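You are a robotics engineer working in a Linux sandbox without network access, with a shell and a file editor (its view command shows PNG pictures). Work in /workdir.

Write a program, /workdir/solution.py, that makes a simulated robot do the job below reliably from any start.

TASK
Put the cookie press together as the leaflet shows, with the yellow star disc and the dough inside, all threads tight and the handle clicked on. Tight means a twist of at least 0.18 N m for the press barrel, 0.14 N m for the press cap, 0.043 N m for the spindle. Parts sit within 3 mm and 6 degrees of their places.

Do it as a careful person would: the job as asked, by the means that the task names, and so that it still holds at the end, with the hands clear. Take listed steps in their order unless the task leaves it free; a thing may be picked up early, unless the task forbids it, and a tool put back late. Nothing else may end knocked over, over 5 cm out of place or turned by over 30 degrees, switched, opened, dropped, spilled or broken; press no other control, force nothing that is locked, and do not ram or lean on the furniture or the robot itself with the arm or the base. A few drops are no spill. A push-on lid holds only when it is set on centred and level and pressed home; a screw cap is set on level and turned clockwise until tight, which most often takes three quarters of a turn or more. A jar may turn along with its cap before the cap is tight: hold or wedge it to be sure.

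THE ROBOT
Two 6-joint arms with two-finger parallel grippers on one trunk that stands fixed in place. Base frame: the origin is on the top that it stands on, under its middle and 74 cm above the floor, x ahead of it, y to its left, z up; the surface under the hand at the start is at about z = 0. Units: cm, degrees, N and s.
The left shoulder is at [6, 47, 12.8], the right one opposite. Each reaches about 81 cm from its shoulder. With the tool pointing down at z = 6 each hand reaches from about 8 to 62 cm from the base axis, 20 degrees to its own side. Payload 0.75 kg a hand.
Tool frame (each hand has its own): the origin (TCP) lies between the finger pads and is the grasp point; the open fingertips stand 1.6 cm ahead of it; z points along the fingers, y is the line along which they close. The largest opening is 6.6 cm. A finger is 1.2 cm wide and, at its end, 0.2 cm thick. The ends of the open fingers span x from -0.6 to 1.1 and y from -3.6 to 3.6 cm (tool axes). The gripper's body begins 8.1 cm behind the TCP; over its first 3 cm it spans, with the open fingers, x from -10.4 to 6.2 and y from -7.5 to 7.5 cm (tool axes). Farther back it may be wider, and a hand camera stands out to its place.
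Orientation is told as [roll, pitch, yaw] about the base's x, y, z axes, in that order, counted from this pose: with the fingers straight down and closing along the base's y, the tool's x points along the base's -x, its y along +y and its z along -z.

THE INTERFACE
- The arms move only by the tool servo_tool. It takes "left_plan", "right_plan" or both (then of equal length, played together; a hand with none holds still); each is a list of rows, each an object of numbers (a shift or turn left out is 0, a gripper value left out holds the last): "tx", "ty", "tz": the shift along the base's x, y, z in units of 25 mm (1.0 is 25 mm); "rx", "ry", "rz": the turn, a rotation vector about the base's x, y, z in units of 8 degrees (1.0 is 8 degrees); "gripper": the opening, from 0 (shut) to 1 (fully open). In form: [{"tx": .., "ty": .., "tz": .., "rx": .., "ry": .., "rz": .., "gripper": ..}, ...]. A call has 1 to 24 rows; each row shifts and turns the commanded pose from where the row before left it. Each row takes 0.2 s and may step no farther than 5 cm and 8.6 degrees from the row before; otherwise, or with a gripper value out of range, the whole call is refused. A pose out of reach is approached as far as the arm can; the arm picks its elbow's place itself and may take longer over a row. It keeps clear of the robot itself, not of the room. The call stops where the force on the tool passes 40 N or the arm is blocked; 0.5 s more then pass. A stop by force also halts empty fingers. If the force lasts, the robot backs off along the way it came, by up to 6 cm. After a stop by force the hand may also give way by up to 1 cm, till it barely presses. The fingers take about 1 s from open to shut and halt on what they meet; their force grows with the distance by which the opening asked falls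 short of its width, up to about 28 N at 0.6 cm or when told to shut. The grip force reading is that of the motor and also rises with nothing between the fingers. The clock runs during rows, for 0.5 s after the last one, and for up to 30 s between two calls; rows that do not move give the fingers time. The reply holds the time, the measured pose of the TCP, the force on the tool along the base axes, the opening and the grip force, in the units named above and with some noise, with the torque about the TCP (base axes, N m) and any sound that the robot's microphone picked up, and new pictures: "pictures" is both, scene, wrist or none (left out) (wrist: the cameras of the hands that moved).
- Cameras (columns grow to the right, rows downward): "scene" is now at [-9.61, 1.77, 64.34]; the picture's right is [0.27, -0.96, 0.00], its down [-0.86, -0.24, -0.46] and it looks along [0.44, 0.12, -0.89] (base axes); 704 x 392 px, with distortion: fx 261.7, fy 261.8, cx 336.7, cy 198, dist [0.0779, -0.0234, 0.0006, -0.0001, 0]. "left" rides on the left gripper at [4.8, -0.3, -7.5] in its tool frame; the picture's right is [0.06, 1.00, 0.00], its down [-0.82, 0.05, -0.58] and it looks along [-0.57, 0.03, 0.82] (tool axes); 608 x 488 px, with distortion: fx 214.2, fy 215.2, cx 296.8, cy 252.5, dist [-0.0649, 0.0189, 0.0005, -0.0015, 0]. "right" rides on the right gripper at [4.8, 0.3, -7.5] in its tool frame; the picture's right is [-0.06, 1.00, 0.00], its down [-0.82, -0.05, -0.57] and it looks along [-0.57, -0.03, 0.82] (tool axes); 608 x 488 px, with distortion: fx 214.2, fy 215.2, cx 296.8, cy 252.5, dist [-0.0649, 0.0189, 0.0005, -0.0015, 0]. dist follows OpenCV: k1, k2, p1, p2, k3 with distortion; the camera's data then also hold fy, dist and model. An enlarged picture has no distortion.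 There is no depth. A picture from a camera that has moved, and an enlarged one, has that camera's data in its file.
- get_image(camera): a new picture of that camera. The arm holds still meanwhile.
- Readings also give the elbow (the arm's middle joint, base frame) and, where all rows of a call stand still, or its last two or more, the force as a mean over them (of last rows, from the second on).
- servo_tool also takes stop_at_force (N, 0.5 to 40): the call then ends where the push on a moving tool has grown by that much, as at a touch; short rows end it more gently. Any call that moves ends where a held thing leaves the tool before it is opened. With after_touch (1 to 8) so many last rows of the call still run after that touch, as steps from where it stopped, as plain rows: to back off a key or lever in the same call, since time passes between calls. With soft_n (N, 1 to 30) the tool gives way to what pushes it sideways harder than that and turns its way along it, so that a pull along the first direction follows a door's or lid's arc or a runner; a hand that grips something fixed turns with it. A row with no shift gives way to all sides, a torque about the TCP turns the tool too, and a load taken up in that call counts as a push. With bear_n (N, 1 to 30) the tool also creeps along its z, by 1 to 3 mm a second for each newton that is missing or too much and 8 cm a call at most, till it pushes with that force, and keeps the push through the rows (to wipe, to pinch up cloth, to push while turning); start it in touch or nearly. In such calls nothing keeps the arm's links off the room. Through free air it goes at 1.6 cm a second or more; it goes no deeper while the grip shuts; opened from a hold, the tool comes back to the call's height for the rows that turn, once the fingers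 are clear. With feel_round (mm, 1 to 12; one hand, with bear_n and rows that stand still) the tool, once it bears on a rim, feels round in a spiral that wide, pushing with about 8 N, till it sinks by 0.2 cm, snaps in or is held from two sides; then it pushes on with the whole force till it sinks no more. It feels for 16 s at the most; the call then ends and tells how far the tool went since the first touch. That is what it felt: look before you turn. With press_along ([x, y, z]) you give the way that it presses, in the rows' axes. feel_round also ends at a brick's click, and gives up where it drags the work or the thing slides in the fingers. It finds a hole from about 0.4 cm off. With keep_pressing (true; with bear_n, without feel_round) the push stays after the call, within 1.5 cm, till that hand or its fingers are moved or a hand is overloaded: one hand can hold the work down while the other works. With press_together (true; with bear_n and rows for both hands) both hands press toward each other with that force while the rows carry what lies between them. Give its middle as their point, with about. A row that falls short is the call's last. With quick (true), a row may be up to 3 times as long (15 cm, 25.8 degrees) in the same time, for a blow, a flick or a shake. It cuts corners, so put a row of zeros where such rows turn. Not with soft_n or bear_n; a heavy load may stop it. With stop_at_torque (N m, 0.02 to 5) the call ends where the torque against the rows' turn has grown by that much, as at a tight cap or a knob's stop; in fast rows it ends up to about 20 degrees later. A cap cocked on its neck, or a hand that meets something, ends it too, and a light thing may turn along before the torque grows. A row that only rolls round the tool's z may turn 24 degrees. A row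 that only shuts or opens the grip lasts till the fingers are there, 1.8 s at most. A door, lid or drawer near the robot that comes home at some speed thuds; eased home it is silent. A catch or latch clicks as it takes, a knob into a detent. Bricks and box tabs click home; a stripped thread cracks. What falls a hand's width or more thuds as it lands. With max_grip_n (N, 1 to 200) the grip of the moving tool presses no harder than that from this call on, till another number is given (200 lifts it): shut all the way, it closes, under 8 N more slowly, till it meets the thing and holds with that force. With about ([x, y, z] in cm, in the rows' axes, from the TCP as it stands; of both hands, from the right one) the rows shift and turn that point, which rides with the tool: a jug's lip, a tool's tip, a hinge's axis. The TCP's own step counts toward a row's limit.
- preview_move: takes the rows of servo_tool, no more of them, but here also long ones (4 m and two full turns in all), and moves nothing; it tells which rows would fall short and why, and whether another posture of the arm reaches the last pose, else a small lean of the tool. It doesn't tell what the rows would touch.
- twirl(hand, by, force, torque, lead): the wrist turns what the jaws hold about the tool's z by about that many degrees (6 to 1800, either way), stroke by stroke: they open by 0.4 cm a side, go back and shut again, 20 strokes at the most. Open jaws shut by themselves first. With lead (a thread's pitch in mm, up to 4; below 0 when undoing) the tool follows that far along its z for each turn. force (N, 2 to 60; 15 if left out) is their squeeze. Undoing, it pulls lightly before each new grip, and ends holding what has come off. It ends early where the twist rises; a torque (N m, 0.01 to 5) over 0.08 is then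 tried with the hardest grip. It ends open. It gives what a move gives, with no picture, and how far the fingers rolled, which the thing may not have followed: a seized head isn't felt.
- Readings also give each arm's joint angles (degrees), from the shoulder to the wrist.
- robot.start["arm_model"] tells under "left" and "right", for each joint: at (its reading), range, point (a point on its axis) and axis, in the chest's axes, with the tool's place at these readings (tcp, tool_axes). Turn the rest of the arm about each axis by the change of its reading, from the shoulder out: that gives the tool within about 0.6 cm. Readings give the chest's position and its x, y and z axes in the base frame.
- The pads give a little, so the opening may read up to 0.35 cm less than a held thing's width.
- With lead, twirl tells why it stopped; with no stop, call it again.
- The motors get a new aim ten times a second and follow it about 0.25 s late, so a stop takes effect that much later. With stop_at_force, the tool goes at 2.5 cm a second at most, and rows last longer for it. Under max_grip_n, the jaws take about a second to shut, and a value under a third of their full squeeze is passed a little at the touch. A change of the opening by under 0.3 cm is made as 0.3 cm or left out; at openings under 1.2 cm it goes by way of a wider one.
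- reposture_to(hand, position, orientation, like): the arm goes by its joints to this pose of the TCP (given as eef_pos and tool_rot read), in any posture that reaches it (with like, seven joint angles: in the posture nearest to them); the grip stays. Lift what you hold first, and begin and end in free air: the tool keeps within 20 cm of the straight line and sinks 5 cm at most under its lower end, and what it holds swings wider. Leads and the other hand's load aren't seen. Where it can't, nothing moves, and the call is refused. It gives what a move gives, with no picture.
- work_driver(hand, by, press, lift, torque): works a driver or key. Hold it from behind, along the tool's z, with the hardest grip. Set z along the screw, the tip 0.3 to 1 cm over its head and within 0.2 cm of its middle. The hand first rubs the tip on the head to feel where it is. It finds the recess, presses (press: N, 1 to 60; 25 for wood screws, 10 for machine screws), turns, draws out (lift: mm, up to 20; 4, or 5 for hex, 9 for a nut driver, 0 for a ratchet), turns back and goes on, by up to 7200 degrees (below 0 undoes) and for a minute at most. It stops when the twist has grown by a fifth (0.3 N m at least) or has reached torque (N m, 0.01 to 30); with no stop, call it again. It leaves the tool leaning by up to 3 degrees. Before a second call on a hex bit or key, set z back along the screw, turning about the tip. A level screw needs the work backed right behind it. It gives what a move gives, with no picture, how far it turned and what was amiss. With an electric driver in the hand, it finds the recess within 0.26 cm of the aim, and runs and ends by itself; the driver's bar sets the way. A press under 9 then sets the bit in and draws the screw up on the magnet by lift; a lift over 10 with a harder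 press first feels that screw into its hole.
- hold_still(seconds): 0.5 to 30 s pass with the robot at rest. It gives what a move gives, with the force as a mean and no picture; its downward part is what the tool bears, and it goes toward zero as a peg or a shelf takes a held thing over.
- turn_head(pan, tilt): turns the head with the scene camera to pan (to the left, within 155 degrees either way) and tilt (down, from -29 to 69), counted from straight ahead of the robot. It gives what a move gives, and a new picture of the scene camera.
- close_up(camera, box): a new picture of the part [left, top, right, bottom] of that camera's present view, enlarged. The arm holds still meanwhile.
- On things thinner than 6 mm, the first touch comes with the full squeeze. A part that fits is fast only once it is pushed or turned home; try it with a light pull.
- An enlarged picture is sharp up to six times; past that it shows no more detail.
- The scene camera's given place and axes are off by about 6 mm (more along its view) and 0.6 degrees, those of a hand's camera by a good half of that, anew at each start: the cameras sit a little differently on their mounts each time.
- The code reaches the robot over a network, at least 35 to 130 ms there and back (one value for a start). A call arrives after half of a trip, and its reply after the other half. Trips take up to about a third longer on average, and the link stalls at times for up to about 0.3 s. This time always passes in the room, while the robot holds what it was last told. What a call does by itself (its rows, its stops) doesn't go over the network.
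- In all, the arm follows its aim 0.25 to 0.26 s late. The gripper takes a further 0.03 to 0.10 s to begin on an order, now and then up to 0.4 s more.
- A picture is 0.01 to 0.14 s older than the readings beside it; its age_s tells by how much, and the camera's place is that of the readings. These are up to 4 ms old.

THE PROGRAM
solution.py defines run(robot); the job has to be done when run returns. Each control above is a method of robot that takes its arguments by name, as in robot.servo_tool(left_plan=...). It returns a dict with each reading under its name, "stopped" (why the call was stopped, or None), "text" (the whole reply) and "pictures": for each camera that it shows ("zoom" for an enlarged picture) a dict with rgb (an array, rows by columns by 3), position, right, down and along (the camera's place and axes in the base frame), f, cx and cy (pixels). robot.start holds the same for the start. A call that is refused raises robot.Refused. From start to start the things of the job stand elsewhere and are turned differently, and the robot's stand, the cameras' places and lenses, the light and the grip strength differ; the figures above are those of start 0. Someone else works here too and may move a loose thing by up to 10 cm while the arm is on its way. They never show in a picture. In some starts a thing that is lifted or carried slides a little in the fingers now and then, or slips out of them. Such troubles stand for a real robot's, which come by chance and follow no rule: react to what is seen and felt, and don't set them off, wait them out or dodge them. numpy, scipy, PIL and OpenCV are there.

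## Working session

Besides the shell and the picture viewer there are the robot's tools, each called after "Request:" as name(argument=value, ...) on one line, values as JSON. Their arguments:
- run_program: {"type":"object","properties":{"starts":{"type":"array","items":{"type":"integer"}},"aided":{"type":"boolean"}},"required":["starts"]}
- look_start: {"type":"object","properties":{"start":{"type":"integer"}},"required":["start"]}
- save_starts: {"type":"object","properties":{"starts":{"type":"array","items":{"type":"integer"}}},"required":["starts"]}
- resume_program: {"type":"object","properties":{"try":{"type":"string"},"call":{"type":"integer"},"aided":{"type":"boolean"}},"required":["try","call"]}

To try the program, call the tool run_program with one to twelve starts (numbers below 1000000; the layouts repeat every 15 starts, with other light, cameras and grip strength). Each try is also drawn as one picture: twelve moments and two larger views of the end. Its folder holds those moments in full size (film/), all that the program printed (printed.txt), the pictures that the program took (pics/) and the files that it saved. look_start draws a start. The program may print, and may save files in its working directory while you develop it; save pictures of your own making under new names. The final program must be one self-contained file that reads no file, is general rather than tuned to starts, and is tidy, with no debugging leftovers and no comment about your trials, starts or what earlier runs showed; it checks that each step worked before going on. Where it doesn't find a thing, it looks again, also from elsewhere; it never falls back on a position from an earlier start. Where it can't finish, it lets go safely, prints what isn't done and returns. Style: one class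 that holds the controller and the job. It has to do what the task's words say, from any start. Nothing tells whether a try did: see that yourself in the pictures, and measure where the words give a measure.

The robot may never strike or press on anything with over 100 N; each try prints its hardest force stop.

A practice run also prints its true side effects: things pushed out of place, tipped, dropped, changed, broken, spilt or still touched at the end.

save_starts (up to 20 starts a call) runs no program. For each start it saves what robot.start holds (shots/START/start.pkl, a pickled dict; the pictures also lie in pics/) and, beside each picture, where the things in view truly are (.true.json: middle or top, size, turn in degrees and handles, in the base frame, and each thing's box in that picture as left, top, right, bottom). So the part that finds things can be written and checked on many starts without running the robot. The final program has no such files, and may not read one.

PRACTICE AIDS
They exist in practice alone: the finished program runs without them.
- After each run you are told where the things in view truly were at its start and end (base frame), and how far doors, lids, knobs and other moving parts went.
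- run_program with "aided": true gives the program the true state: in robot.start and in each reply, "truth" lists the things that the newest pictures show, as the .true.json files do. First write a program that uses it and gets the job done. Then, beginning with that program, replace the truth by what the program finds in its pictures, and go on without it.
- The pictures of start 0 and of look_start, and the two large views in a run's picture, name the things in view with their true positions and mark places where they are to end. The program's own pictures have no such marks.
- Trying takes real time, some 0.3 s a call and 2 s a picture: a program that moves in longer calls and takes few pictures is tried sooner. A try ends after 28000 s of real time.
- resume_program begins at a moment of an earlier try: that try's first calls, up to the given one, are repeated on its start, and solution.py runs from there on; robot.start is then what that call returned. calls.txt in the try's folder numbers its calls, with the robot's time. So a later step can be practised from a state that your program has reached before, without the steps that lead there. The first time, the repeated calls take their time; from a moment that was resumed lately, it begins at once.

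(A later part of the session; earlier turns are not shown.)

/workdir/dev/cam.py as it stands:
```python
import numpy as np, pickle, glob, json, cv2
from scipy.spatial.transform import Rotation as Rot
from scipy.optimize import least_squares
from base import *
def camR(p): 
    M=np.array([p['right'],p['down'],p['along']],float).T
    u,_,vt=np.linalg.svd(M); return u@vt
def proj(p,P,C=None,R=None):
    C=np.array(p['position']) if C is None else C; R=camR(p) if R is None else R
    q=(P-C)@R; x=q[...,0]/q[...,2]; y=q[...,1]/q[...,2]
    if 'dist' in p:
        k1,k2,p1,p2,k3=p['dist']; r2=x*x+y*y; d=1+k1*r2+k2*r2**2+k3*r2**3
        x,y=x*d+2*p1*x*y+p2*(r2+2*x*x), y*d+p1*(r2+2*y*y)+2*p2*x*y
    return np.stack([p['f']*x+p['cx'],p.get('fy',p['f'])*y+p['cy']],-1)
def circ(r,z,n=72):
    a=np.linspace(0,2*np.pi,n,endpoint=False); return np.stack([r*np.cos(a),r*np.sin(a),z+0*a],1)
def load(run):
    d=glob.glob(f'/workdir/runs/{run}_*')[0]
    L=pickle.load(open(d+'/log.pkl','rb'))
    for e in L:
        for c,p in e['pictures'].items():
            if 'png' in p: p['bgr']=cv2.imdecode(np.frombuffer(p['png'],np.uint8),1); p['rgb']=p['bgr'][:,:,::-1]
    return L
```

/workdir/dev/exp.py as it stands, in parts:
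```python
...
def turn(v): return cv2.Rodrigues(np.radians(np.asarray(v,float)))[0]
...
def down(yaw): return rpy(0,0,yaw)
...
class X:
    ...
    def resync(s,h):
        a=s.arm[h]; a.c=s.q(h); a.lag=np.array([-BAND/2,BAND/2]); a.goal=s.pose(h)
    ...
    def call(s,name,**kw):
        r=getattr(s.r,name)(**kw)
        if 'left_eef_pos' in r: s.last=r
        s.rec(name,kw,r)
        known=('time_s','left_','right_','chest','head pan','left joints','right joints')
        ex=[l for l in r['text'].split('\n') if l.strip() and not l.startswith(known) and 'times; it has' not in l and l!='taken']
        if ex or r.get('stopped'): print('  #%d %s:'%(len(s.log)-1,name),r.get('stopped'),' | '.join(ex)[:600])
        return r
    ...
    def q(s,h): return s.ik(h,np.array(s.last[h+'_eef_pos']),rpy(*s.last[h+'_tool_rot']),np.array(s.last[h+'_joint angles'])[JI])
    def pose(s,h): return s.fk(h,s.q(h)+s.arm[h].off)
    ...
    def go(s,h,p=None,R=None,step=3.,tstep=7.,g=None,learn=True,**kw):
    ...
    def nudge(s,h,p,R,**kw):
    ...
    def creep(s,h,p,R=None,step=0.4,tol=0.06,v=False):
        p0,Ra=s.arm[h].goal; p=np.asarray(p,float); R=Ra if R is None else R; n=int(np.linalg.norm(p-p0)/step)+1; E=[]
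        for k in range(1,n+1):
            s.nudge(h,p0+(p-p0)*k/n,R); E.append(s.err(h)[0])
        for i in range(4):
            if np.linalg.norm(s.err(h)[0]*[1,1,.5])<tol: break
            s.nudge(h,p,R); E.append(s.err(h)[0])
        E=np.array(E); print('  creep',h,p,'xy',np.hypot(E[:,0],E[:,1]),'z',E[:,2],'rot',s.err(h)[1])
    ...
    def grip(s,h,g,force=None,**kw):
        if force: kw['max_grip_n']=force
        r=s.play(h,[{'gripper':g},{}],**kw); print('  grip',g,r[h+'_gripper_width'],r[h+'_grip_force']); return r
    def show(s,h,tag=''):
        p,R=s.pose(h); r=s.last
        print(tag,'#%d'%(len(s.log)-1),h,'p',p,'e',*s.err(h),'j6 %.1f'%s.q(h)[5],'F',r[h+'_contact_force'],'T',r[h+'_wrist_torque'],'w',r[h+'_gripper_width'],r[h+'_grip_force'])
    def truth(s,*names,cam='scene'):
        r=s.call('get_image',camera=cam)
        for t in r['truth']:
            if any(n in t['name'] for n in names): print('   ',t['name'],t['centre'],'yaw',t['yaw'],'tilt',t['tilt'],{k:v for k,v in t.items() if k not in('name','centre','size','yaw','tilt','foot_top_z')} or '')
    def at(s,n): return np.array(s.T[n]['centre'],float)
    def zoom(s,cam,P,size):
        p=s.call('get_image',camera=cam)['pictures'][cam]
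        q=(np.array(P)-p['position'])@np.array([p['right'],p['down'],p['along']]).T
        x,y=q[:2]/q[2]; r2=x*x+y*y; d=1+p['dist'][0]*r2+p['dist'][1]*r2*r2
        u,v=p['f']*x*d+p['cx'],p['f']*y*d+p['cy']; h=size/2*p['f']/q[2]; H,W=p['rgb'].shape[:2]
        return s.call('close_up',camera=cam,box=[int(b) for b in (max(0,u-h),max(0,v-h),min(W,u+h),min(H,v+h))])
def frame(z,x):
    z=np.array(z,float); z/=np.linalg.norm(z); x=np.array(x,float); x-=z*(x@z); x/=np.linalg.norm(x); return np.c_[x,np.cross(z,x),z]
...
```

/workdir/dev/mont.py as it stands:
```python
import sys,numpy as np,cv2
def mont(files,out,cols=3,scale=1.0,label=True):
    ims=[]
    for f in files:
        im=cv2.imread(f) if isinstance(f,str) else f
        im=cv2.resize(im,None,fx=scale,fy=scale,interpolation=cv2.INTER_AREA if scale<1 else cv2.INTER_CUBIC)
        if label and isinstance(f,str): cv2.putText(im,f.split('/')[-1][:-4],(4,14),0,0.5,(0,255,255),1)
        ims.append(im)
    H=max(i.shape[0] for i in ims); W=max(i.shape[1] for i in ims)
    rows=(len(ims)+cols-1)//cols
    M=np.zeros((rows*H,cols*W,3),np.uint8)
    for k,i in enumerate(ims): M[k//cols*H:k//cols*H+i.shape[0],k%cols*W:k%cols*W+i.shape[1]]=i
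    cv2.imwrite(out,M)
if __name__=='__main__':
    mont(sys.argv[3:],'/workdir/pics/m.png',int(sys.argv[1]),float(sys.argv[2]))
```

```bash
cd /workdir; head -32 runs/009_start0/printed.txt | cut -c1-260; head -3 runs/009_start0/calls.txt;  sed -n 56,62p runs/009_start0/calls.txt; tail -1 runs/009_start0/calls.txt
```

```text
    press barrel [19.1, 19.2, 5.3] yaw -167.0 tilt 180 
  creep left [19.1 19.2  9.5] xy [0.05 0.   0.04 0.05] z [-0.02  0.04 -0.04  0.01] rot [-0.12 -0.09  0.3 ]
  grip 0 4.86 27.8
    press barrel [19.1, 19.2, 5.3] yaw -167.0 tilt 180 
    press barrel [15.9, 6.3, 9.2] yaw -45.0 tilt 178 
 #13 left p [15.94  6.24 13.41] e [-0.36 -0.06 -0.09] [-0.09  1.4   0.25] j6 137.1 F [1.1, -2.3, 2.8] T [0.24, 0.05, -0.01] w 4.86 27.2
[-0.04  0.06 -4.21]
  creep left [16.34  6.24 12.3 ] xy [0.06 0.06 0.13 0.16 0.19 0.02 0.03 0.06] z [-0.07  0.1  -0.04 -0.26 -0.23 -0.24  0.12  0.13] rot [-0.36 -0.15  0.06]
    press foot ring [16.3, 6.3, 1.4] yaw -105.0 tilt 0 
    press barrel [16.5, 6.2, 8.2] yaw -45.0 tilt 179 
 #25 left p [16.42  6.14 12.41] e [ 0.08 -0.1   0.41] [-0.54 -0.28  0.06] j6 137.4 F [0.6, -1.3, 1.3] T [0.0, 0.06, 0.0] w 4.86 26.8
    press foot ring [16.3, 6.3, 1.4] yaw -105.0 tilt 0 
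    press barrel [16.5, 6.1, 8.2] yaw -45.0 tilt 179 
 #27 left p [16.4   6.22 11.86] e [ 0.06 -0.01  0.16] [-0.14 -0.16  0.06] j6 137.4 F [0.3, -2.0, 4.1] T [0.24, 0.04, 0.0] w 4.86 27.3
    press foot ring [16.4, 6.3, 1.4] yaw -105.0 tilt 0 
    press barrel [16.4, 6.3, 7.6] yaw -45.0 tilt 180 
 #29 left p [16.31  6.31 11.37] e [-0.03  0.08 -0.03] [-0.   -0.12 -0.05] j6 137.4 F [1.3, -3.4, 4.4] T [0.23, 0.09, 0.02] w 4.86 27.2
    press foot ring [16.4, 6.3, 1.4] yaw -105.0 tilt 0 
    press barrel [16.3, 6.3, 7.1] yaw -45.0 tilt 180 
 #31 left p [16.27  6.22 11.27] e [-0.07 -0.01  0.17] [-0.14 -0.16 -0.15] j6 137.3 F [-0.2, -1.7, 7.6] T [0.44, 0.18, 0.04] w 4.86 27.1
    press foot ring [16.4, 6.3, 1.4] yaw -105.0 tilt 0 
    press barrel [16.3, 6.2, 7.1] yaw -45.0 tilt 180 
MARK 32
 #33 left p [16.23  6.13 11.27] e [0. 0. 0.] [0. 0. 0.] j6 118.8 F [0.2, 1.0, 6.0] T [-0.03, 0.01, 0.1] w 4.86 26.9
    press foot ring [16.3, 6.2, 1.4] yaw -106.0 tilt 0 
    press barrel [16.3, 6.1, 7.1] yaw -64.0 tilt 180 
 #35 left p [16.19  6.1  11.27] e [0. 0. 0.] [0. 0. 0.] j6 99.2 F [-0.5, -0.9, 10.0] T [0.44, 0.13, 0.02] w 4.86 27.6
    press foot ring [16.3, 6.1, 1.4] yaw -107.0 tilt 0 
    press barrel [16.3, 6.1, 7.1] yaw -83.0 tilt 180 
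 #37 left p [16.18  6.08 11.26] e [0. 0. 0.] [0. 0. 0.] j6 80.1 F [0.4, 0.8, 9.1] T [0.24, -0.06, 0.09] w 4.83 27.2
    press foot ring [16.3, 6.1, 1.4] yaw -109.0 tilt 0 
    press barrel [16.2, 6.1, 7.1] yaw -102.0 tilt 180 
1 3.4 s servo_tool
2 6.8 s servo_tool
3 8.0 s servo_tool
56 58.0 s get_image
57 58.0 s close_up
58 58.2 s get_image
59 61.6 s servo_tool
60 62.5 s servo_tool
61 63.4 s servo_tool
62 64.2 s servo_tool
117 102.1 s get_image
```

```bash
cd /workdir; cat dev/exp.py > solution.py; cat >> solution.py <<'EOF'
def job(x):
    h='left'; x.truth('barrel','ring'); x.zoom('scene',(16.3,6.2,6),16)
    for i in range(3):
        x.call('twirl',hand=h,by=300,force=25,torque=0.2,lead=2); x.resync(h); x.show(h); x.truth('barrel','ring')
EOF
```

```text
(no output)
```

Request:
resume_program(try="009_start0", call=117, aided=true)

```text
start 0: the program ran to its end; ended at 294 s after 9 calls; force stops 0; side effects: none; picture: runs/010_start0/film.png
truly, at the start (base frame, cm): press foot ring middle [16.3, 6.3, 1.4], turned -105.0 degrees; star disc middle [-0.5, 21.3, 2.4], turned -69.0 degrees; dough log middle [11.2, 30.2, 3.6], turned -85.0 degrees; piston middle [19.3, -5.3, 1.4], turned -88.0 degrees; press barrel middle [19.2, 19.3, 2.5], turned -171.0 degrees; press cap middle [4.5, -26.0, 1.3], turned -122.0 degrees; spindle middle [18.4, -12.6, 5.8], turned -94.0 degrees; press handle middle [30.5, -0.5, 1.2], turned -127.0 degrees; dough saucer middle [20.5, 33.0, 0.4], turned -90.0 degrees; leaflet middle [47.1, -15.8, 13.3], turned -90.0 degrees; flower disc middle [-0.6, 29.1, 2.4], turned -89.0 degrees; spindle block middle [18.4, -12.6, 1.8], turned -94.0 degrees
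truly, at the end (base frame, cm): press foot ring middle [16.3, 4.6, 1.4], turned -159.0 degrees; star disc middle [16.4, 4.6, 1.6], turned -43.0 degrees; dough log middle [11.2, 30.2, 3.6], turned -85.0 degrees; piston middle [19.3, -5.3, 1.4], turned -88.0 degrees; press barrel middle [16.4, 4.5, 7.1], turned -138.0 degrees; press cap middle [4.5, -26.0, 1.3], turned -122.0 degrees; spindle middle [18.4, -12.6, 5.8], turned -94.0 degrees; press handle middle [30.5, -0.5, 1.2], turned -127.0 degrees; spindle block middle [18.4, -12.6, 1.8], turned -94.0 degrees; ribbon disc middle [-0.3, 13.5, 2.4], turned -49.0 degrees; disc board middle [-0.5, 21.3, 1.1], turned -89.0 degrees; flower disc middle [-0.6, 29.1, 2.4], turned -89.0 degrees; dough saucer middle [20.5, 33.0, 0.4], turned -90.0 degrees; leaflet middle [47.1, -15.8, 13.3], turned -90.0 degrees
    press foot ring [16.4, 6.1, 1.4] yaw -109.0 tilt 0 
    press barrel [16.4, 6.0, 7.1] yaw 46.0 tilt 180 
  #4 twirl: None fingers rolled: 144.0 | strokes: 3
 #4 left p [16.29  5.63 10.56] e [0. 0. 0.] [0. 0. 0.] j6 -175.4 F [0.1, -1.0, 3.5] T [0.15, 0.07, 0.02] w 6.6 0.1
    press foot ring [16.6, 5.9, 1.4] yaw -114.0 tilt 0 
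    press barrel [16.5, 5.9, 7.1] yaw -94.0 tilt 180 
  #6 twirl: None fingers rolled: 155.0 | strokes: 4
 #6 left p [16.06  5.05 10.88] e [0. 0. 0.] [0. 0. 0.] j6 -153.3 F [1.6, -6.6, 2.3] T [0.13, 0.07, 0.02] w 6.57 0.1
    press foot ring [16.9, 4.8, 1.4] yaw -142.0 tilt 0 
    press barrel [17.0, 4.8, 7.1] yaw 113.0 tilt 180 
  #8 twirl: None fingers rolled: 255.0 | strokes: 4
 #8 left p [15.8   4.33 10.38] e [0. 0. 0.] [0. 0. 0.] j6 -148.9 F [1.5, -8.1, 0.3] T [-0.12, 0.0, 0.0] w 6.6 0.0
    press foot ring [16.3, 4.6, 1.4] yaw -159.0 tilt 0 
    press barrel [16.4, 4.5, 7.1] yaw -138.0 tilt 180
```

```bash
cd /workdir; sed -n 15,24p runs/008_start0/calls.txt; cat dev/exp.py > solution.py; cat >> solution.py <<'EOF'
def job(x):
    h='left'; x.truth('barrel','star'); ring=x.at('press foot ring'); b=x.at('press barrel')
    x.go(h,(ring[0],ring[1],14),g=1)
    a=np.array([np.cos(np.radians(9)),np.sin(np.radians(9)),0]); al=np.radians(45)
    Rg=frame(-UP*np.cos(al)+a*np.sin(al),-UP)
    x.go(h,(b[0],b[1],14),down(9)); 
    x.go(h,(b[0],b[1]+1,10),down(-90)); x.zoom(h,b+a*4.5,8); x.zoom(h,b-a*4.5,8)
    x.go(h,(b[0],b[1],14),down(9)); 
    x.go(h,b-Rg[:,2]*4+UP*6,Rg); x.show(h); print(x.q(h))
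    x.go(h,b+UP*4); x.zoom(h,b,14); x.creep(h,b+UP*0.2,step=1)
    x.grip(h,0,28); x.truth('barrel'); x.zoom(h,b,14)
    x.go(h,b+UP*9)
    Rv=turn(np.cross(a,-UP)*90)@Rg
    x.go(h,b+UP*10,Rv); x.truth('barrel'); x.show(h); print(x.q(h)); x.zoom(h,b+UP*5,14)
    x.go(h,(b[0],b[1],7)); x.creep(h,(b[0],b[1],5.2)); x.truth('barrel'); x.show(h)
    x.grip(h,1); x.truth('barrel')
    x.go(h,np.array((b[0],b[1],5.2))-Rv[:,2]*6); x.go(h,x.arm[h].goal[0]+UP*8); x.go(h,(b[0],b[1],17),down(-30)); x.truth('barrel'); x.zoom(h,(b[0],b[1],8),14)
    b=x.at('press barrel')
    x.go(h,(b[0],b[1],13),down(-30)); x.creep(h,(b[0],b[1],9.5),step=1); x.grip(h,0,200); x.truth('barrel')
    x.go(h,(b[0],b[1],15)); x.go(h,(ring[0],ring[1],15),down(80)); x.go(h,(ring[0],ring[1],13.5)); x.truth('barrel'); x.show(h)
    o=x.at('press barrel')-x.pose(h)[0]; print(o)
    x.creep(h,(ring[0]-o[0],ring[1]-o[1],12.3)); x.truth('barrel','ring')
    for z in (12.0,11.7,11.4):
        x.nudge(h,np.array((ring[0]-o[0],ring[1]-o[1],z)),x.arm[h].goal[1]); x.show(h); x.truth('barrel','ring')
    print('MARK',len(x.log)-1)
    for i in range(8):
        x.call('servo_tool',left_plan=[{'rz':-0.8}]*6,bear_n=6); x.resync(h); x.show(h); x.truth('barrel','ring')
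EOF
```

```text
15 22.5 s servo_tool
16 23.3 s servo_tool
17 24.1 s servo_tool
18 24.8 s servo_tool
19 24.9 s get_image
20 26.5 s servo_tool
21 26.6 s get_image
22 28.0 s servo_tool
23 31.6 s servo_tool
24 33.8 s servo_tool
```

Request:
resume_program(try="008_start0", call=20, aided=true)

```text
start 0: the program ran to its end; ended at 109 s after 91 calls; force stops 0; side effects: press barrel is still touched; picture: runs/011_start0/film.png
truly, at the start (base frame, cm): press foot ring middle [16.3, 6.3, 1.4], turned -105.0 degrees; star disc middle [-0.5, 21.3, 2.4], turned -69.0 degrees; dough log middle [11.2, 30.2, 3.6], turned -85.0 degrees; piston middle [19.3, -5.3, 1.4], turned -88.0 degrees; press barrel middle [19.2, 19.3, 2.5], turned -171.0 degrees; press cap middle [4.5, -26.0, 1.3], turned -122.0 degrees; spindle middle [18.4, -12.6, 5.8], turned -94.0 degrees; press handle middle [30.5, -0.5, 1.2], turned -127.0 degrees; dough saucer middle [20.5, 33.0, 0.4], turned -90.0 degrees; leaflet middle [47.1, -15.8, 13.3], turned -90.0 degrees; flower disc middle [-0.6, 29.1, 2.4], turned -89.0 degrees; spindle block middle [18.4, -12.6, 1.8], turned -94.0 degrees
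truly, at the end (base frame, cm): press foot ring middle [16.4, 6.3, 1.4], turned -114.0 degrees; star disc middle [16.4, 6.3, 1.6], turned 14.0 degrees; dough log middle [11.2, 30.2, 3.6], turned -85.0 degrees; piston middle [19.3, -5.3, 1.4], turned -88.0 degrees; press barrel middle [16.4, 6.3, 7.4], turned 166.0 degrees; press cap middle [4.5, -26.0, 1.3], turned -122.0 degrees; spindle middle [18.4, -12.6, 5.8], turned -94.0 degrees; press handle middle [30.5, -0.5, 1.2], turned -127.0 degrees; ribbon disc middle [-0.3, 13.5, 2.4], turned -49.0 degrees; spindle block middle [18.4, -12.6, 1.8], turned -94.0 degrees; disc board middle [-0.5, 21.3, 1.1], turned -89.0 degrees; dough saucer middle [20.5, 33.0, 0.4], turned -90.0 degrees; flower disc middle [-0.6, 29.1, 2.4], turned -89.0 degrees; leaflet middle [47.1, -15.8, 13.3], turned -90.0 degrees
 0.29] [-0.42 -0.06 -0.14] j6 157.2 F [0.6, -1.5, 7.2] T [0.46, 0.16, 0.03] w 4.83 27.7
    press foot ring [16.4, 6.2, 1.4] yaw -104.0 tilt 0 
    press barrel [16.3, 6.2, 7.7] yaw 113.0 tilt 0 
 #72 left p [16.34  6.08 12.27] e [ 0.05 -0.14  0.57] [-0.51 -0.05 -0.04] j6 157.3 F [-0.5, -0.2, 15.9] T [0.23, 0.26, -0.05] w 4.83 27.8
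    press foot ring [16.4, 6.2, 1.4] yaw -104.0 tilt 0 
    press barrel [16.4, 6.2, 7.6] yaw 113.0 tilt 0 
 #74 left p [16.35  6.08 12.24] e [ 0.06 -0.14  0.84] [-1.25 -0.24 -0.04] j6 157.3 F [1.1, -3.4, 29.1] T [0.34, 0.14, 0.01] w 4.83 28.0
    press foot ring [16.4, 6.2, 1.4] yaw -104.0 tilt 0 
    press barrel [16.4, 6.2, 7.6] yaw 113.0 tilt 0 
MARK 75
 #76 left p [16.23  6.27 12.21] e [0. 0. 0.] [0. 0. 0.] j6 119.3 F [-0.7, 0.6, 11.5] T [-0.15, -0.16, 0.07] w 4.83 28.2
    press foot ring [16.3, 6.4, 1.4] yaw -106.0 tilt 0 
    press barrel [16.3, 6.4, 7.6] yaw 75.0 tilt 0 
 #78 left p [16.29  6.33 12.19] e [0. 0. 0.] [0. 0. 0.] j6 81.3 F [0.1, 1.6, 11.5] T [-0.23, -0.06, 0.06] w 4.83 27.4
    press foot ring [16.4, 6.4, 1.4] yaw -107.0 tilt 0 
    press barrel [16.4, 6.3, 7.6] yaw 37.0 tilt 0 
 #80 left p [16.46  6.26 12.15] e [0. 0. 0.] [0. 0. 0.] j6 43.1 F [2.7, -7.2, 13.3] T [-0.06, 0.22, 0.01] w 4.83 27.2
    press foot ring [16.6, 6.2, 1.4] yaw -111.0 tilt 0 
    press barrel [16.6, 6.2, 7.6] yaw -2.0 tilt 0 
 #82 left p [16.5   6.26 12.13] e [0. 0. 0.] [0. 0. 0.] j6 4.7 F [3.0, -8.0, 14.0] T [0.13, 0.26, 0.04] w 4.83 26.9
    press foot ring [16.7, 6.1, 1.4] yaw -112.0 tilt 1 
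    press barrel [16.6, 6.1, 7.6] yaw -40.0 tilt 1 
 #84 left p [16.54  6.28 12.12] e [0. 0. 0.] [0. 0. 0.] j6 -33.7 F [0.5, -0.5, 6.6] T [-0.35, 0.01, 0.03] w 4.83 27.3
    press foot ring [16.6, 6.1, 1.4] yaw -113.0 tilt 1 
    press barrel [16.6, 6.1, 7.6] yaw -78.0 tilt 1 
 #86 left p [16.62  6.26 12.1 ] e [0. 0. 0.] [0. 0. 0.] j6 -72.3 F [2.0, -5.1, 7.4] T [-0.18, 0.06, 0.04] w 4.83 27.7
    press foot ring [16.6, 6.1, 1.4] yaw -113.0 tilt 1 
    press barrel [16.5, 6.2, 7.5] yaw -117.0 tilt 1 
 #88 left p [16.53  6.29 12.07] e [0. 0. 0.] [0. 0. 0.] j6 -111.3 F [1.1, -2.5, 9.6] T [0.25, 0.06, 0.0] w 4.83 28.1
    press foot ring [16.5, 6.2, 1.4] yaw -114.0 tilt 1 
    press barrel [16.4, 6.2, 7.5] yaw -155.0 tilt 1 
 #90 left p [16.5   6.3  12.03] e [0. 0. 0.] [0. 0. 0.] j6 -149.8 F [0.3, 1.7, 6.2] T [0.11, -0.08, 0.04] w 4.83 27.8
    press foot ring [16.4, 6.3, 1.4] yaw -114.0 tilt 1 
    press barrel [16.4, 6.3, 7.4] yaw 166.0 tilt 1
```

```bash
cd /workdir/dev; python3 -c "
from cam import *
from mont import mont
L=load('011'); L8=load('008')
Z=[(i,e['pictures']['zoom']) for i,e in enumerate(L) if 'zoom' in e['pictures']]
Z8=[(i,e['pictures']['zoom']) for i,e in enumerate(L8) if 'zoom' in e['pictures']]
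print([i for i,z in Z])
def g(z,i):
    im=z['bgr'].astype(float); m=np.median(im); im=np.clip((im-m)*4+110,0,255).astype(np.uint8); cv2.putText(im,str(i),(5,20),0,.7,(0,255,255),2); return im
mont([g(z,i) for i,z in [Z[0],Z[1],Z[4],Z[5],Z8[3],Z8[2]]],'../pics/m0.png',3,1)
"
```

```text
[6, 8, 13, 25, 30, 49]
```

View /workdir/pics/m0.png

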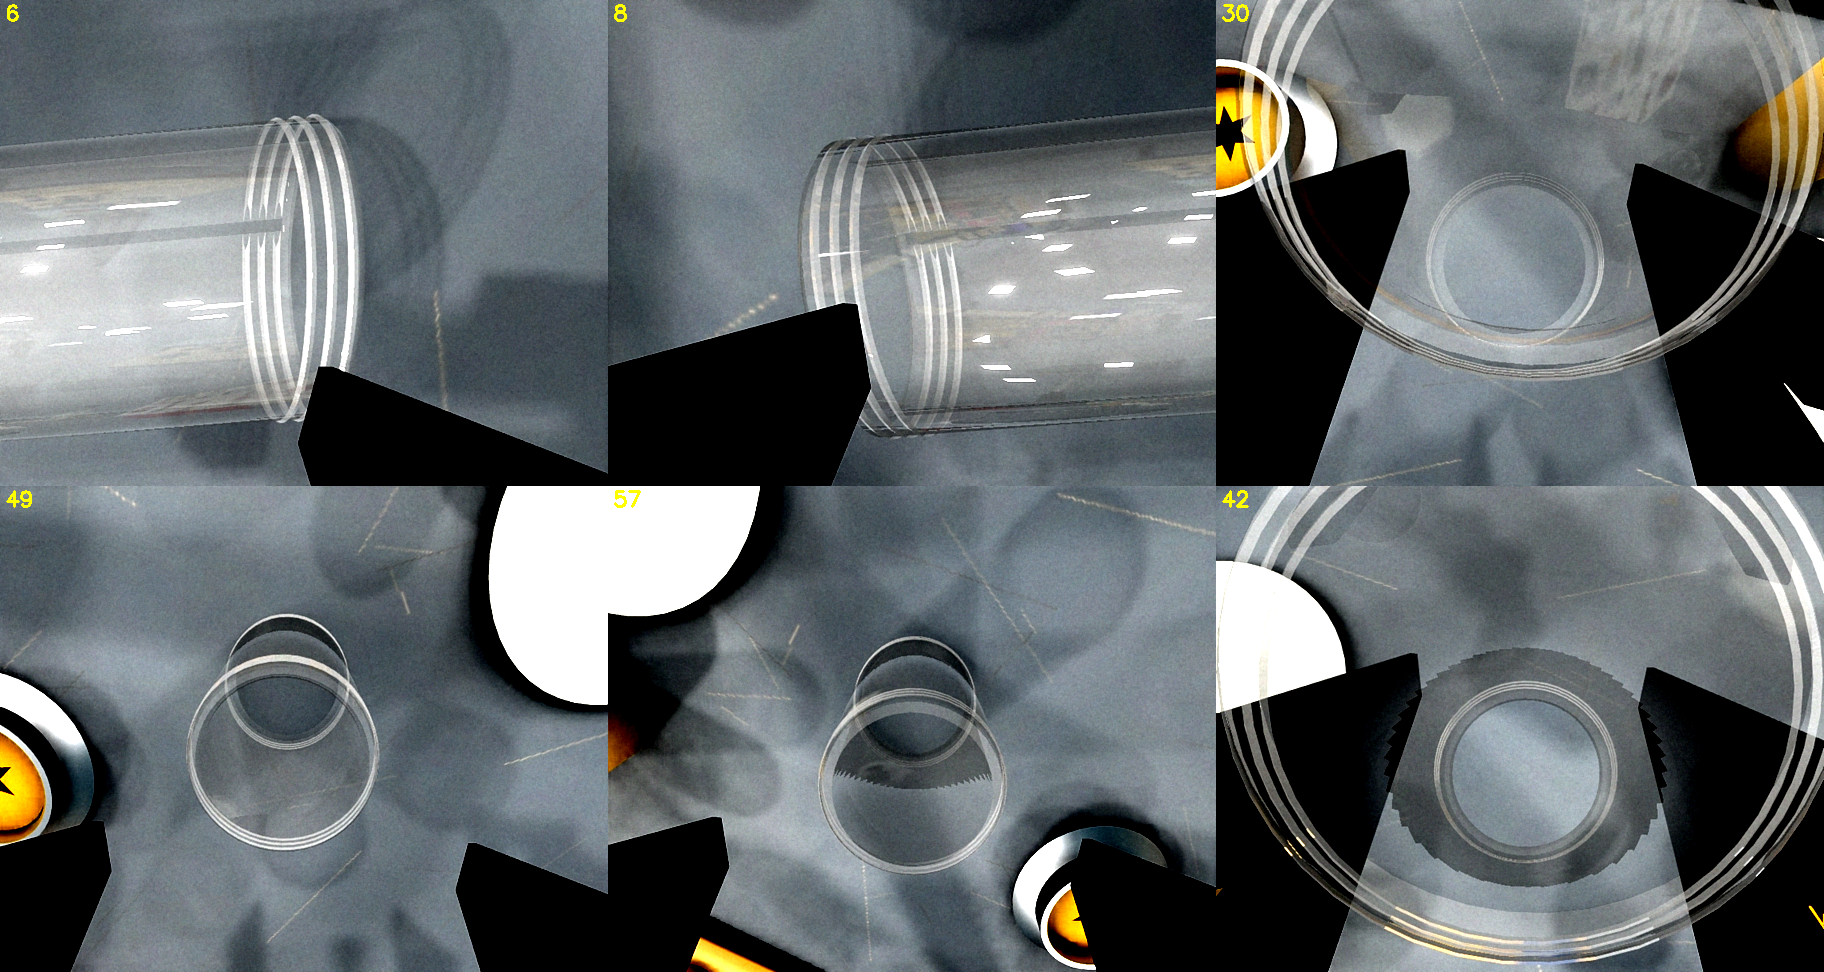

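```bash
cd /workdir; cat dev/exp.py; ls dev runs
```

```text
import numpy as np, pickle, cv2
from types import SimpleNamespace as NS
from scipy.spatial.transform import Rotation as Rot
np.set_printoptions(precision=2,suppress=True,linewidth=160)
DOWN=np.diag([-1.,1.,-1.]); JI=[0,1,3,4,5,6]; UP=np.array([0,0,1.])
def turn(v): return cv2.Rodrigues(np.radians(np.asarray(v,float)))[0]
def turn_of(R): return Rot.from_matrix(R).as_rotvec(degrees=True)
def rpy(*a): return Rot.from_euler('xyz',a,degrees=True).as_matrix()@DOWN
def down(yaw): return rpy(0,0,yaw)
BAND=np.array([.3,1.0,.8,.45,.35,.3])
OFF={'left':[-0.25,-0.19,0.12,-0.33,0.26,-1.6],'right':[0.95,0.14,-0.06,-1.07,-0.94,-1.39]}
class X:
    def __init__(s,robot):
        s.r=robot; s.last=robot.start; s.log=[]; s.arm={}; s.T={}
        AM=robot.start.get('arm_model') or ARM_MODEL
        for h in('left','right'):
            m=AM[h]; ax=np.array(m['axis'])[JI]; u,_,vt=np.linalg.svd(np.array(m['tool_axes']).T); ch=np.array([0,0,12.8])
            s.arm[h]=NS(ax=ax/np.linalg.norm(ax,axis=1)[:,None],pt=np.array(m['point'])[JI]+ch,q0=np.array(m['at'])[JI],p0=np.array(m['tcp'])+ch,R0=u@vt,off=np.array(OFF[h]))
            s.resync(h)
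        s.rec('start',{},robot.start)
    def resync(s,h):
        a=s.arm[h]; a.c=s.q(h); a.lag=np.array([-BAND/2,BAND/2]); a.goal=s.pose(h)
    def rec(s,name,kw,r):
        d={k:v for k,v in r.items() if k!='pictures'}; d['pictures']={}
        for c,p in (r.get('pictures') or {}).items():
            d['pictures'][c]={k:v for k,v in p.items() if k!='rgb'}; d['pictures'][c]['png']=cv2.imencode('.png',np.ascontiguousarray(p['rgb'][:,:,::-1]))[1].tobytes()
        for t in r.get('truth') or []: s.T[t['name']]=t
        d['name']=name; d['kw']=kw; s.log.append(d)
    def call(s,name,**kw):
        r=getattr(s.r,name)(**kw)
        if 'left_eef_pos' in r: s.last=r
        s.rec(name,kw,r)
        known=('time_s','left_','right_','chest','head pan','left joints','right joints')
        ex=[l for l in r['text'].split('\n') if l.strip() and not l.startswith(known) and 'times; it has' not in l and l!='taken']
        if ex or r.get('stopped'): print('  #%d %s:'%(len(s.log)-1,name),r.get('stopped'),' | '.join(ex)[:600])
        return r
    def save(s): pickle.dump(s.log,open('log.pkl','wb'))
    def fk(s,h,q,full=False):
        a=s.arm[h]; R=np.eye(3); t=np.zeros(3); P=[];A=[]
        for ax,p,d in zip(a.ax,a.pt,q-a.q0):
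            P.append(R@p+t); A.append(R@ax); Rj=turn(ax*d); t=R@(p-Rj@p)+t; R=R@Rj
        return (R@a.p0+t,R@a.R0,np.array(P),np.array(A)) if full else (R@a.p0+t,R@a.R0)
    def ik(s,h,p,R,q):
        q=np.array(q,float)
        for i in range(40):
            p1,R1,P,A=s.fk(h,q,True); e=np.r_[p-p1,turn_of(R@R1.T)]
            if np.abs(e).max()<1e-3: return q
            J=np.vstack([np.cross(A,p1-P).T*np.pi/180,A.T]); d=np.linalg.solve(J.T@J+1e-4*np.eye(6),J.T@e); q+=d*min(1,25/np.abs(d).max())
        raise RuntimeError('ik %s'%p)
    def q(s,h): return s.ik(h,np.array(s.last[h+'_eef_pos']),rpy(*s.last[h+'_tool_rot']),np.array(s.last[h+'_joint angles'])[JI])
    def pose(s,h): return s.fk(h,s.q(h)+s.arm[h].off)
    def rows(s,h,c):
        a=s.arm[h]; p0,Ra=s.fk(h,a.c); p1,Rb=s.fk(h,c); d=p1-p0; w=turn_of(Rb@Ra.T); a.c=c
        n=int(max(np.linalg.norm(d)/4.8,np.linalg.norm(w)/8.5))+1
        return [dict(zip(('tx','ty','tz','rx','ry','rz'),map(float,[*(d/n/2.5),*(w/n/8)]))) for _ in range(n)]
    def play(s,h,rows,**kw):
        a=s.arm[h]; q0=s.q(h); pic=kw.pop('pictures',None)
        while rows:
            r=s.call('servo_tool',**{h+'_plan':rows[:24]},**kw,**({'pictures':pic} if pic and len(rows)<=24 else {})); rows=rows[24:]
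            if r['stopped']: s.resync(h); return r
        return r
    def go(s,h,p=None,R=None,step=3.,tstep=7.,g=None,learn=True,**kw):
        a=s.arm[h]; p0,Ra=a.goal; p=p0 if p is None else np.asarray(p,float); R=Ra if R is None else R
        w=turn_of(R@Ra.T); n=int(max(np.linalg.norm(p-p0)/step,np.linalg.norm(w)/tstep))+1
        m0=q=s.q(h); rows=[]; way=np.zeros(6); lag=a.c-q
        for k in range(1,n+1):
            qn=s.ik(h,p0+(p-p0)*k/n,turn(w*k/n)@Ra,q+a.off)-a.off; d=qn-q
            mv=np.abs(d)>0.1; way=np.where(mv,np.sign(d),way); q=np.where(mv,qn,q)
            lag=np.where(way>0,a.lag[1],np.where(way<0,a.lag[0],lag))
            rows+=s.rows(h,q+lag)
        if g is not None: rows[0]['gripper']=g
        a.goal=(p,R)
        r=s.play(h,rows+[{}],**kw)
        if not r['stopped'] and learn: s.learn(h,m0,way)
        return r
    def learn(s,h,m0,way):
        a=s.arm[h]; m=s.q(h); lag=a.c-m
        for j in np.nonzero(way)[0]:
            i=int(way[j]>0); moved=(m[j]-m0[j])*way[j]>0.04 or abs(m[j]-m0[j])>1
            a.lag[i,j]=lag[j]+(0 if moved else way[j]*BAND[j]*0.15)
            if moved: a.lag[1-i,j]=lag[j]-way[j]*BAND[j]*0.8
    def nudge(s,h,p,R,**kw):
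        a=s.arm[h]; m0=s.q(h); p1,R1,P,A=s.fk(h,m0+a.off,True); a.goal=(np.asarray(p,float),R)
        W=np.array([1,1,.7,.12,.12,.03]); J=np.vstack([np.cross(A,p1-P).T*np.pi/180,A.T])*W[:,None]; e=np.r_[p-p1,turn_of(R@R1.T)]*W
        free=np.ones(6,bool); lag=a.c-m0
        while True:
            dq=np.zeros(6); dq[free]=np.linalg.lstsq(J[:,free],e,rcond=None)[0]
            slack=np.abs(np.where(dq>0,a.lag[1],a.lag[0])-lag)
            need=np.array([.025,.04,.04,.3,.06,.5])+slack*np.array([.05,.25,.2,.5,.3,.5])
            worth=np.where(free,np.abs(dq)/need,9)
            if worth.min()>=1: break
            free[worth.argmin()]=False
            if not free.any(): return s.last
        way=np.sign(dq); c=np.where(way>0,m0+dq+a.lag[1],np.where(way<0,m0+dq+a.lag[0],a.c))
        r=s.play(h,s.rows(h,c),**kw)
        if not r['stopped']: s.learn(h,m0,way)
        return r
    def creep(s,h,p,R=None,step=0.4,tol=0.06,v=False):
        p0,Ra=s.arm[h].goal; p=np.asarray(p,float); R=Ra if R is None else R; n=int(np.linalg.norm(p-p0)/step)+1; E=[]
        for k in range(1,n+1):
            s.nudge(h,p0+(p-p0)*k/n,R); E.append(s.err(h)[0])
        for i in range(4):
            if np.linalg.norm(s.err(h)[0]*[1,1,.5])<tol: break
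            s.nudge(h,p,R); E.append(s.err(h)[0])
        E=np.array(E); print('  creep',h,p,'xy',np.hypot(E[:,0],E[:,1]),'z',E[:,2],'rot',s.err(h)[1])
    def err(s,h):
        p,R=s.pose(h); g=s.arm[h].goal; return p-g[0],turn_of(R@g[1].T)
    def settle(s,h,p=None,R=None,tol=0.06,n=8,**kw):
        s.go(h,p,R,**kw)
        for i in range(n):
            e,w=s.err(h)
            if np.linalg.norm(e)<tol and np.linalg.norm(w)<tol*8: break
            s.go(h)
        print('  settle',h,s.arm[h].goal[0],'n',i,*s.err(h))
    def grip(s,h,g,force=None,**kw):
        if force: kw['max_grip_n']=force
        r=s.play(h,[{'gripper':g},{}],**kw); print('  grip',g,r[h+'_gripper_width'],r[h+'_grip_force']); return r
    def show(s,h,tag=''):
        p,R=s.pose(h); r=s.last
        print(tag,'#%d'%(len(s.log)-1),h,'p',p,'e',*s.err(h),'j6 %.1f'%s.q(h)[5],'F',r[h+'_contact_force'],'T',r[h+'_wrist_torque'],'w',r[h+'_gripper_width'],r[h+'_grip_force'])
    def truth(s,*names,cam='scene'):
        r=s.call('get_image',camera=cam)
        for t in r['truth']:
            if any(n in t['name'] for n in names): print('   ',t['name'],t['centre'],'yaw',t['yaw'],'tilt',t['tilt'],{k:v for k,v in t.items() if k not in('name','centre','size','yaw','tilt','foot_top_z')} or '')
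    def at(s,n): return np.array(s.T[n]['centre'],float)
    def zoom(s,cam,P,size):
        p=s.call('get_image',camera=cam)['pictures'][cam]
        q=(np.array(P)-p['position'])@np.array([p['right'],p['down'],p['along']]).T
        x,y=q[:2]/q[2]; r2=x*x+y*y; d=1+p['dist'][0]*r2+p['dist'][1]*r2*r2
        u,v=p['f']*x*d+p['cx'],p['f']*y*d+p['cy']; h=size/2*p['f']/q[2]; H,W=p['rgb'].shape[:2]
        return s.call('close_up',camera=cam,box=[int(b) for b in (max(0,u-h),max(0,v-h),min(W,u+h),min(H,v+h))])
def frame(z,x):
    z=np.array(z,float); z/=np.linalg.norm(z); x=np.array(x,float); x-=z*(x@z); x/=np.linalg.norm(x); return np.c_[x,np.cross(z,x),z]
def run(robot):
    x=X(robot)
    try: job(x)
    finally: x.save()
ARM_MODEL={'left': {'at': [10.22, -16.58, 0.0, 93.43, -0.11, 103.99, 10.17], 'range': [[-175.0, 175.0], [-104.0, 70.0], [0.0, 0.0], [2.0, 178.0], [-175.0, 175.0], [-105.0, 126.0], [-175.0, 175.0]], 'point': [[6.0, 47.0, -4.8], [6.0, 47.0, 0.0], [6.0, 47.0, 0.0], [3.19, 47.51, 30.46], [22.36, 44.05, 35.0], [31.94, 42.32, 37.28], [31.8, 42.37, 26.8]], 'axis': [[0.0, 0.0, -1.0], [0.1773, 0.9841, 0.0], [0.0, 0.0, 0.0], [0.1773, 0.9841, 0.0], [-0.9584, 0.1727, -0.2274], [0.1769, 0.9842, 0.0019], [0.0142, -0.0045, 0.9999]], 'slides': [False, False, False, False, False, False, False], 'tcp': [31.67, 42.41, 17.3], 'tool_axes': [[-0.9999, -0.0004, 0.0134], [-0.0004, 1.0, 0.0045], [-0.0134, 0.0045, -0.9999]]}, 'right': {'at': [0.14, -3.83, 0.0, 99.3, -0.09, 85.41, 0.13], 'range': [[-175.0, 175.0], [-104.0, 70.0], [0.0, 0.0], [2.0, 178.0], [-175.0, 175.0], [-105.0, 126.0], [-175.0, 175.0]], 'point': [[6.0, -47.0, -4.8], [6.0, -47.0, 0.0], [6.0, -47.0, 0.0], [9.94, -46.99, 30.33], [29.85, -46.94, 28.43], [39.8, -46.92, 27.47], [39.64, -46.94, 17.0]], 'axis': [[0.0, 0.0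, 1.0], [-0.0024, 1.0, 0.0], [0.0, 0.0, 0.0], [-0.0024, 1.0, 0.0], [0.9954, 0.0024, -0.0954], [-0.0025, 1.0, -0.0016], [-0.0154, -0.0016, -0.9999]], 'slides': [False, False, False, False, False, False, False], 'tcp': [39.5, -46.95, 7.5], 'tool_axes': [[-0.9999, 0.0005, 0.0146], [0.0005, 1.0, -0.0017], [-0.0146, -0.0016, -0.9999]]}}
dev:
a1.py
a2.py
a3.py
a4.py
a5.py
a6.py
base.py
cam.py
dims.pkl
exp.py
fit0.py
kin.py
mont.py
x3.pkl
x4.pkl
zs.py

runs:
002_start0
003_start0
004_start0
005_start0
006_start0
007_start0
008_start0
009_start0
010_start0
011_start0
```

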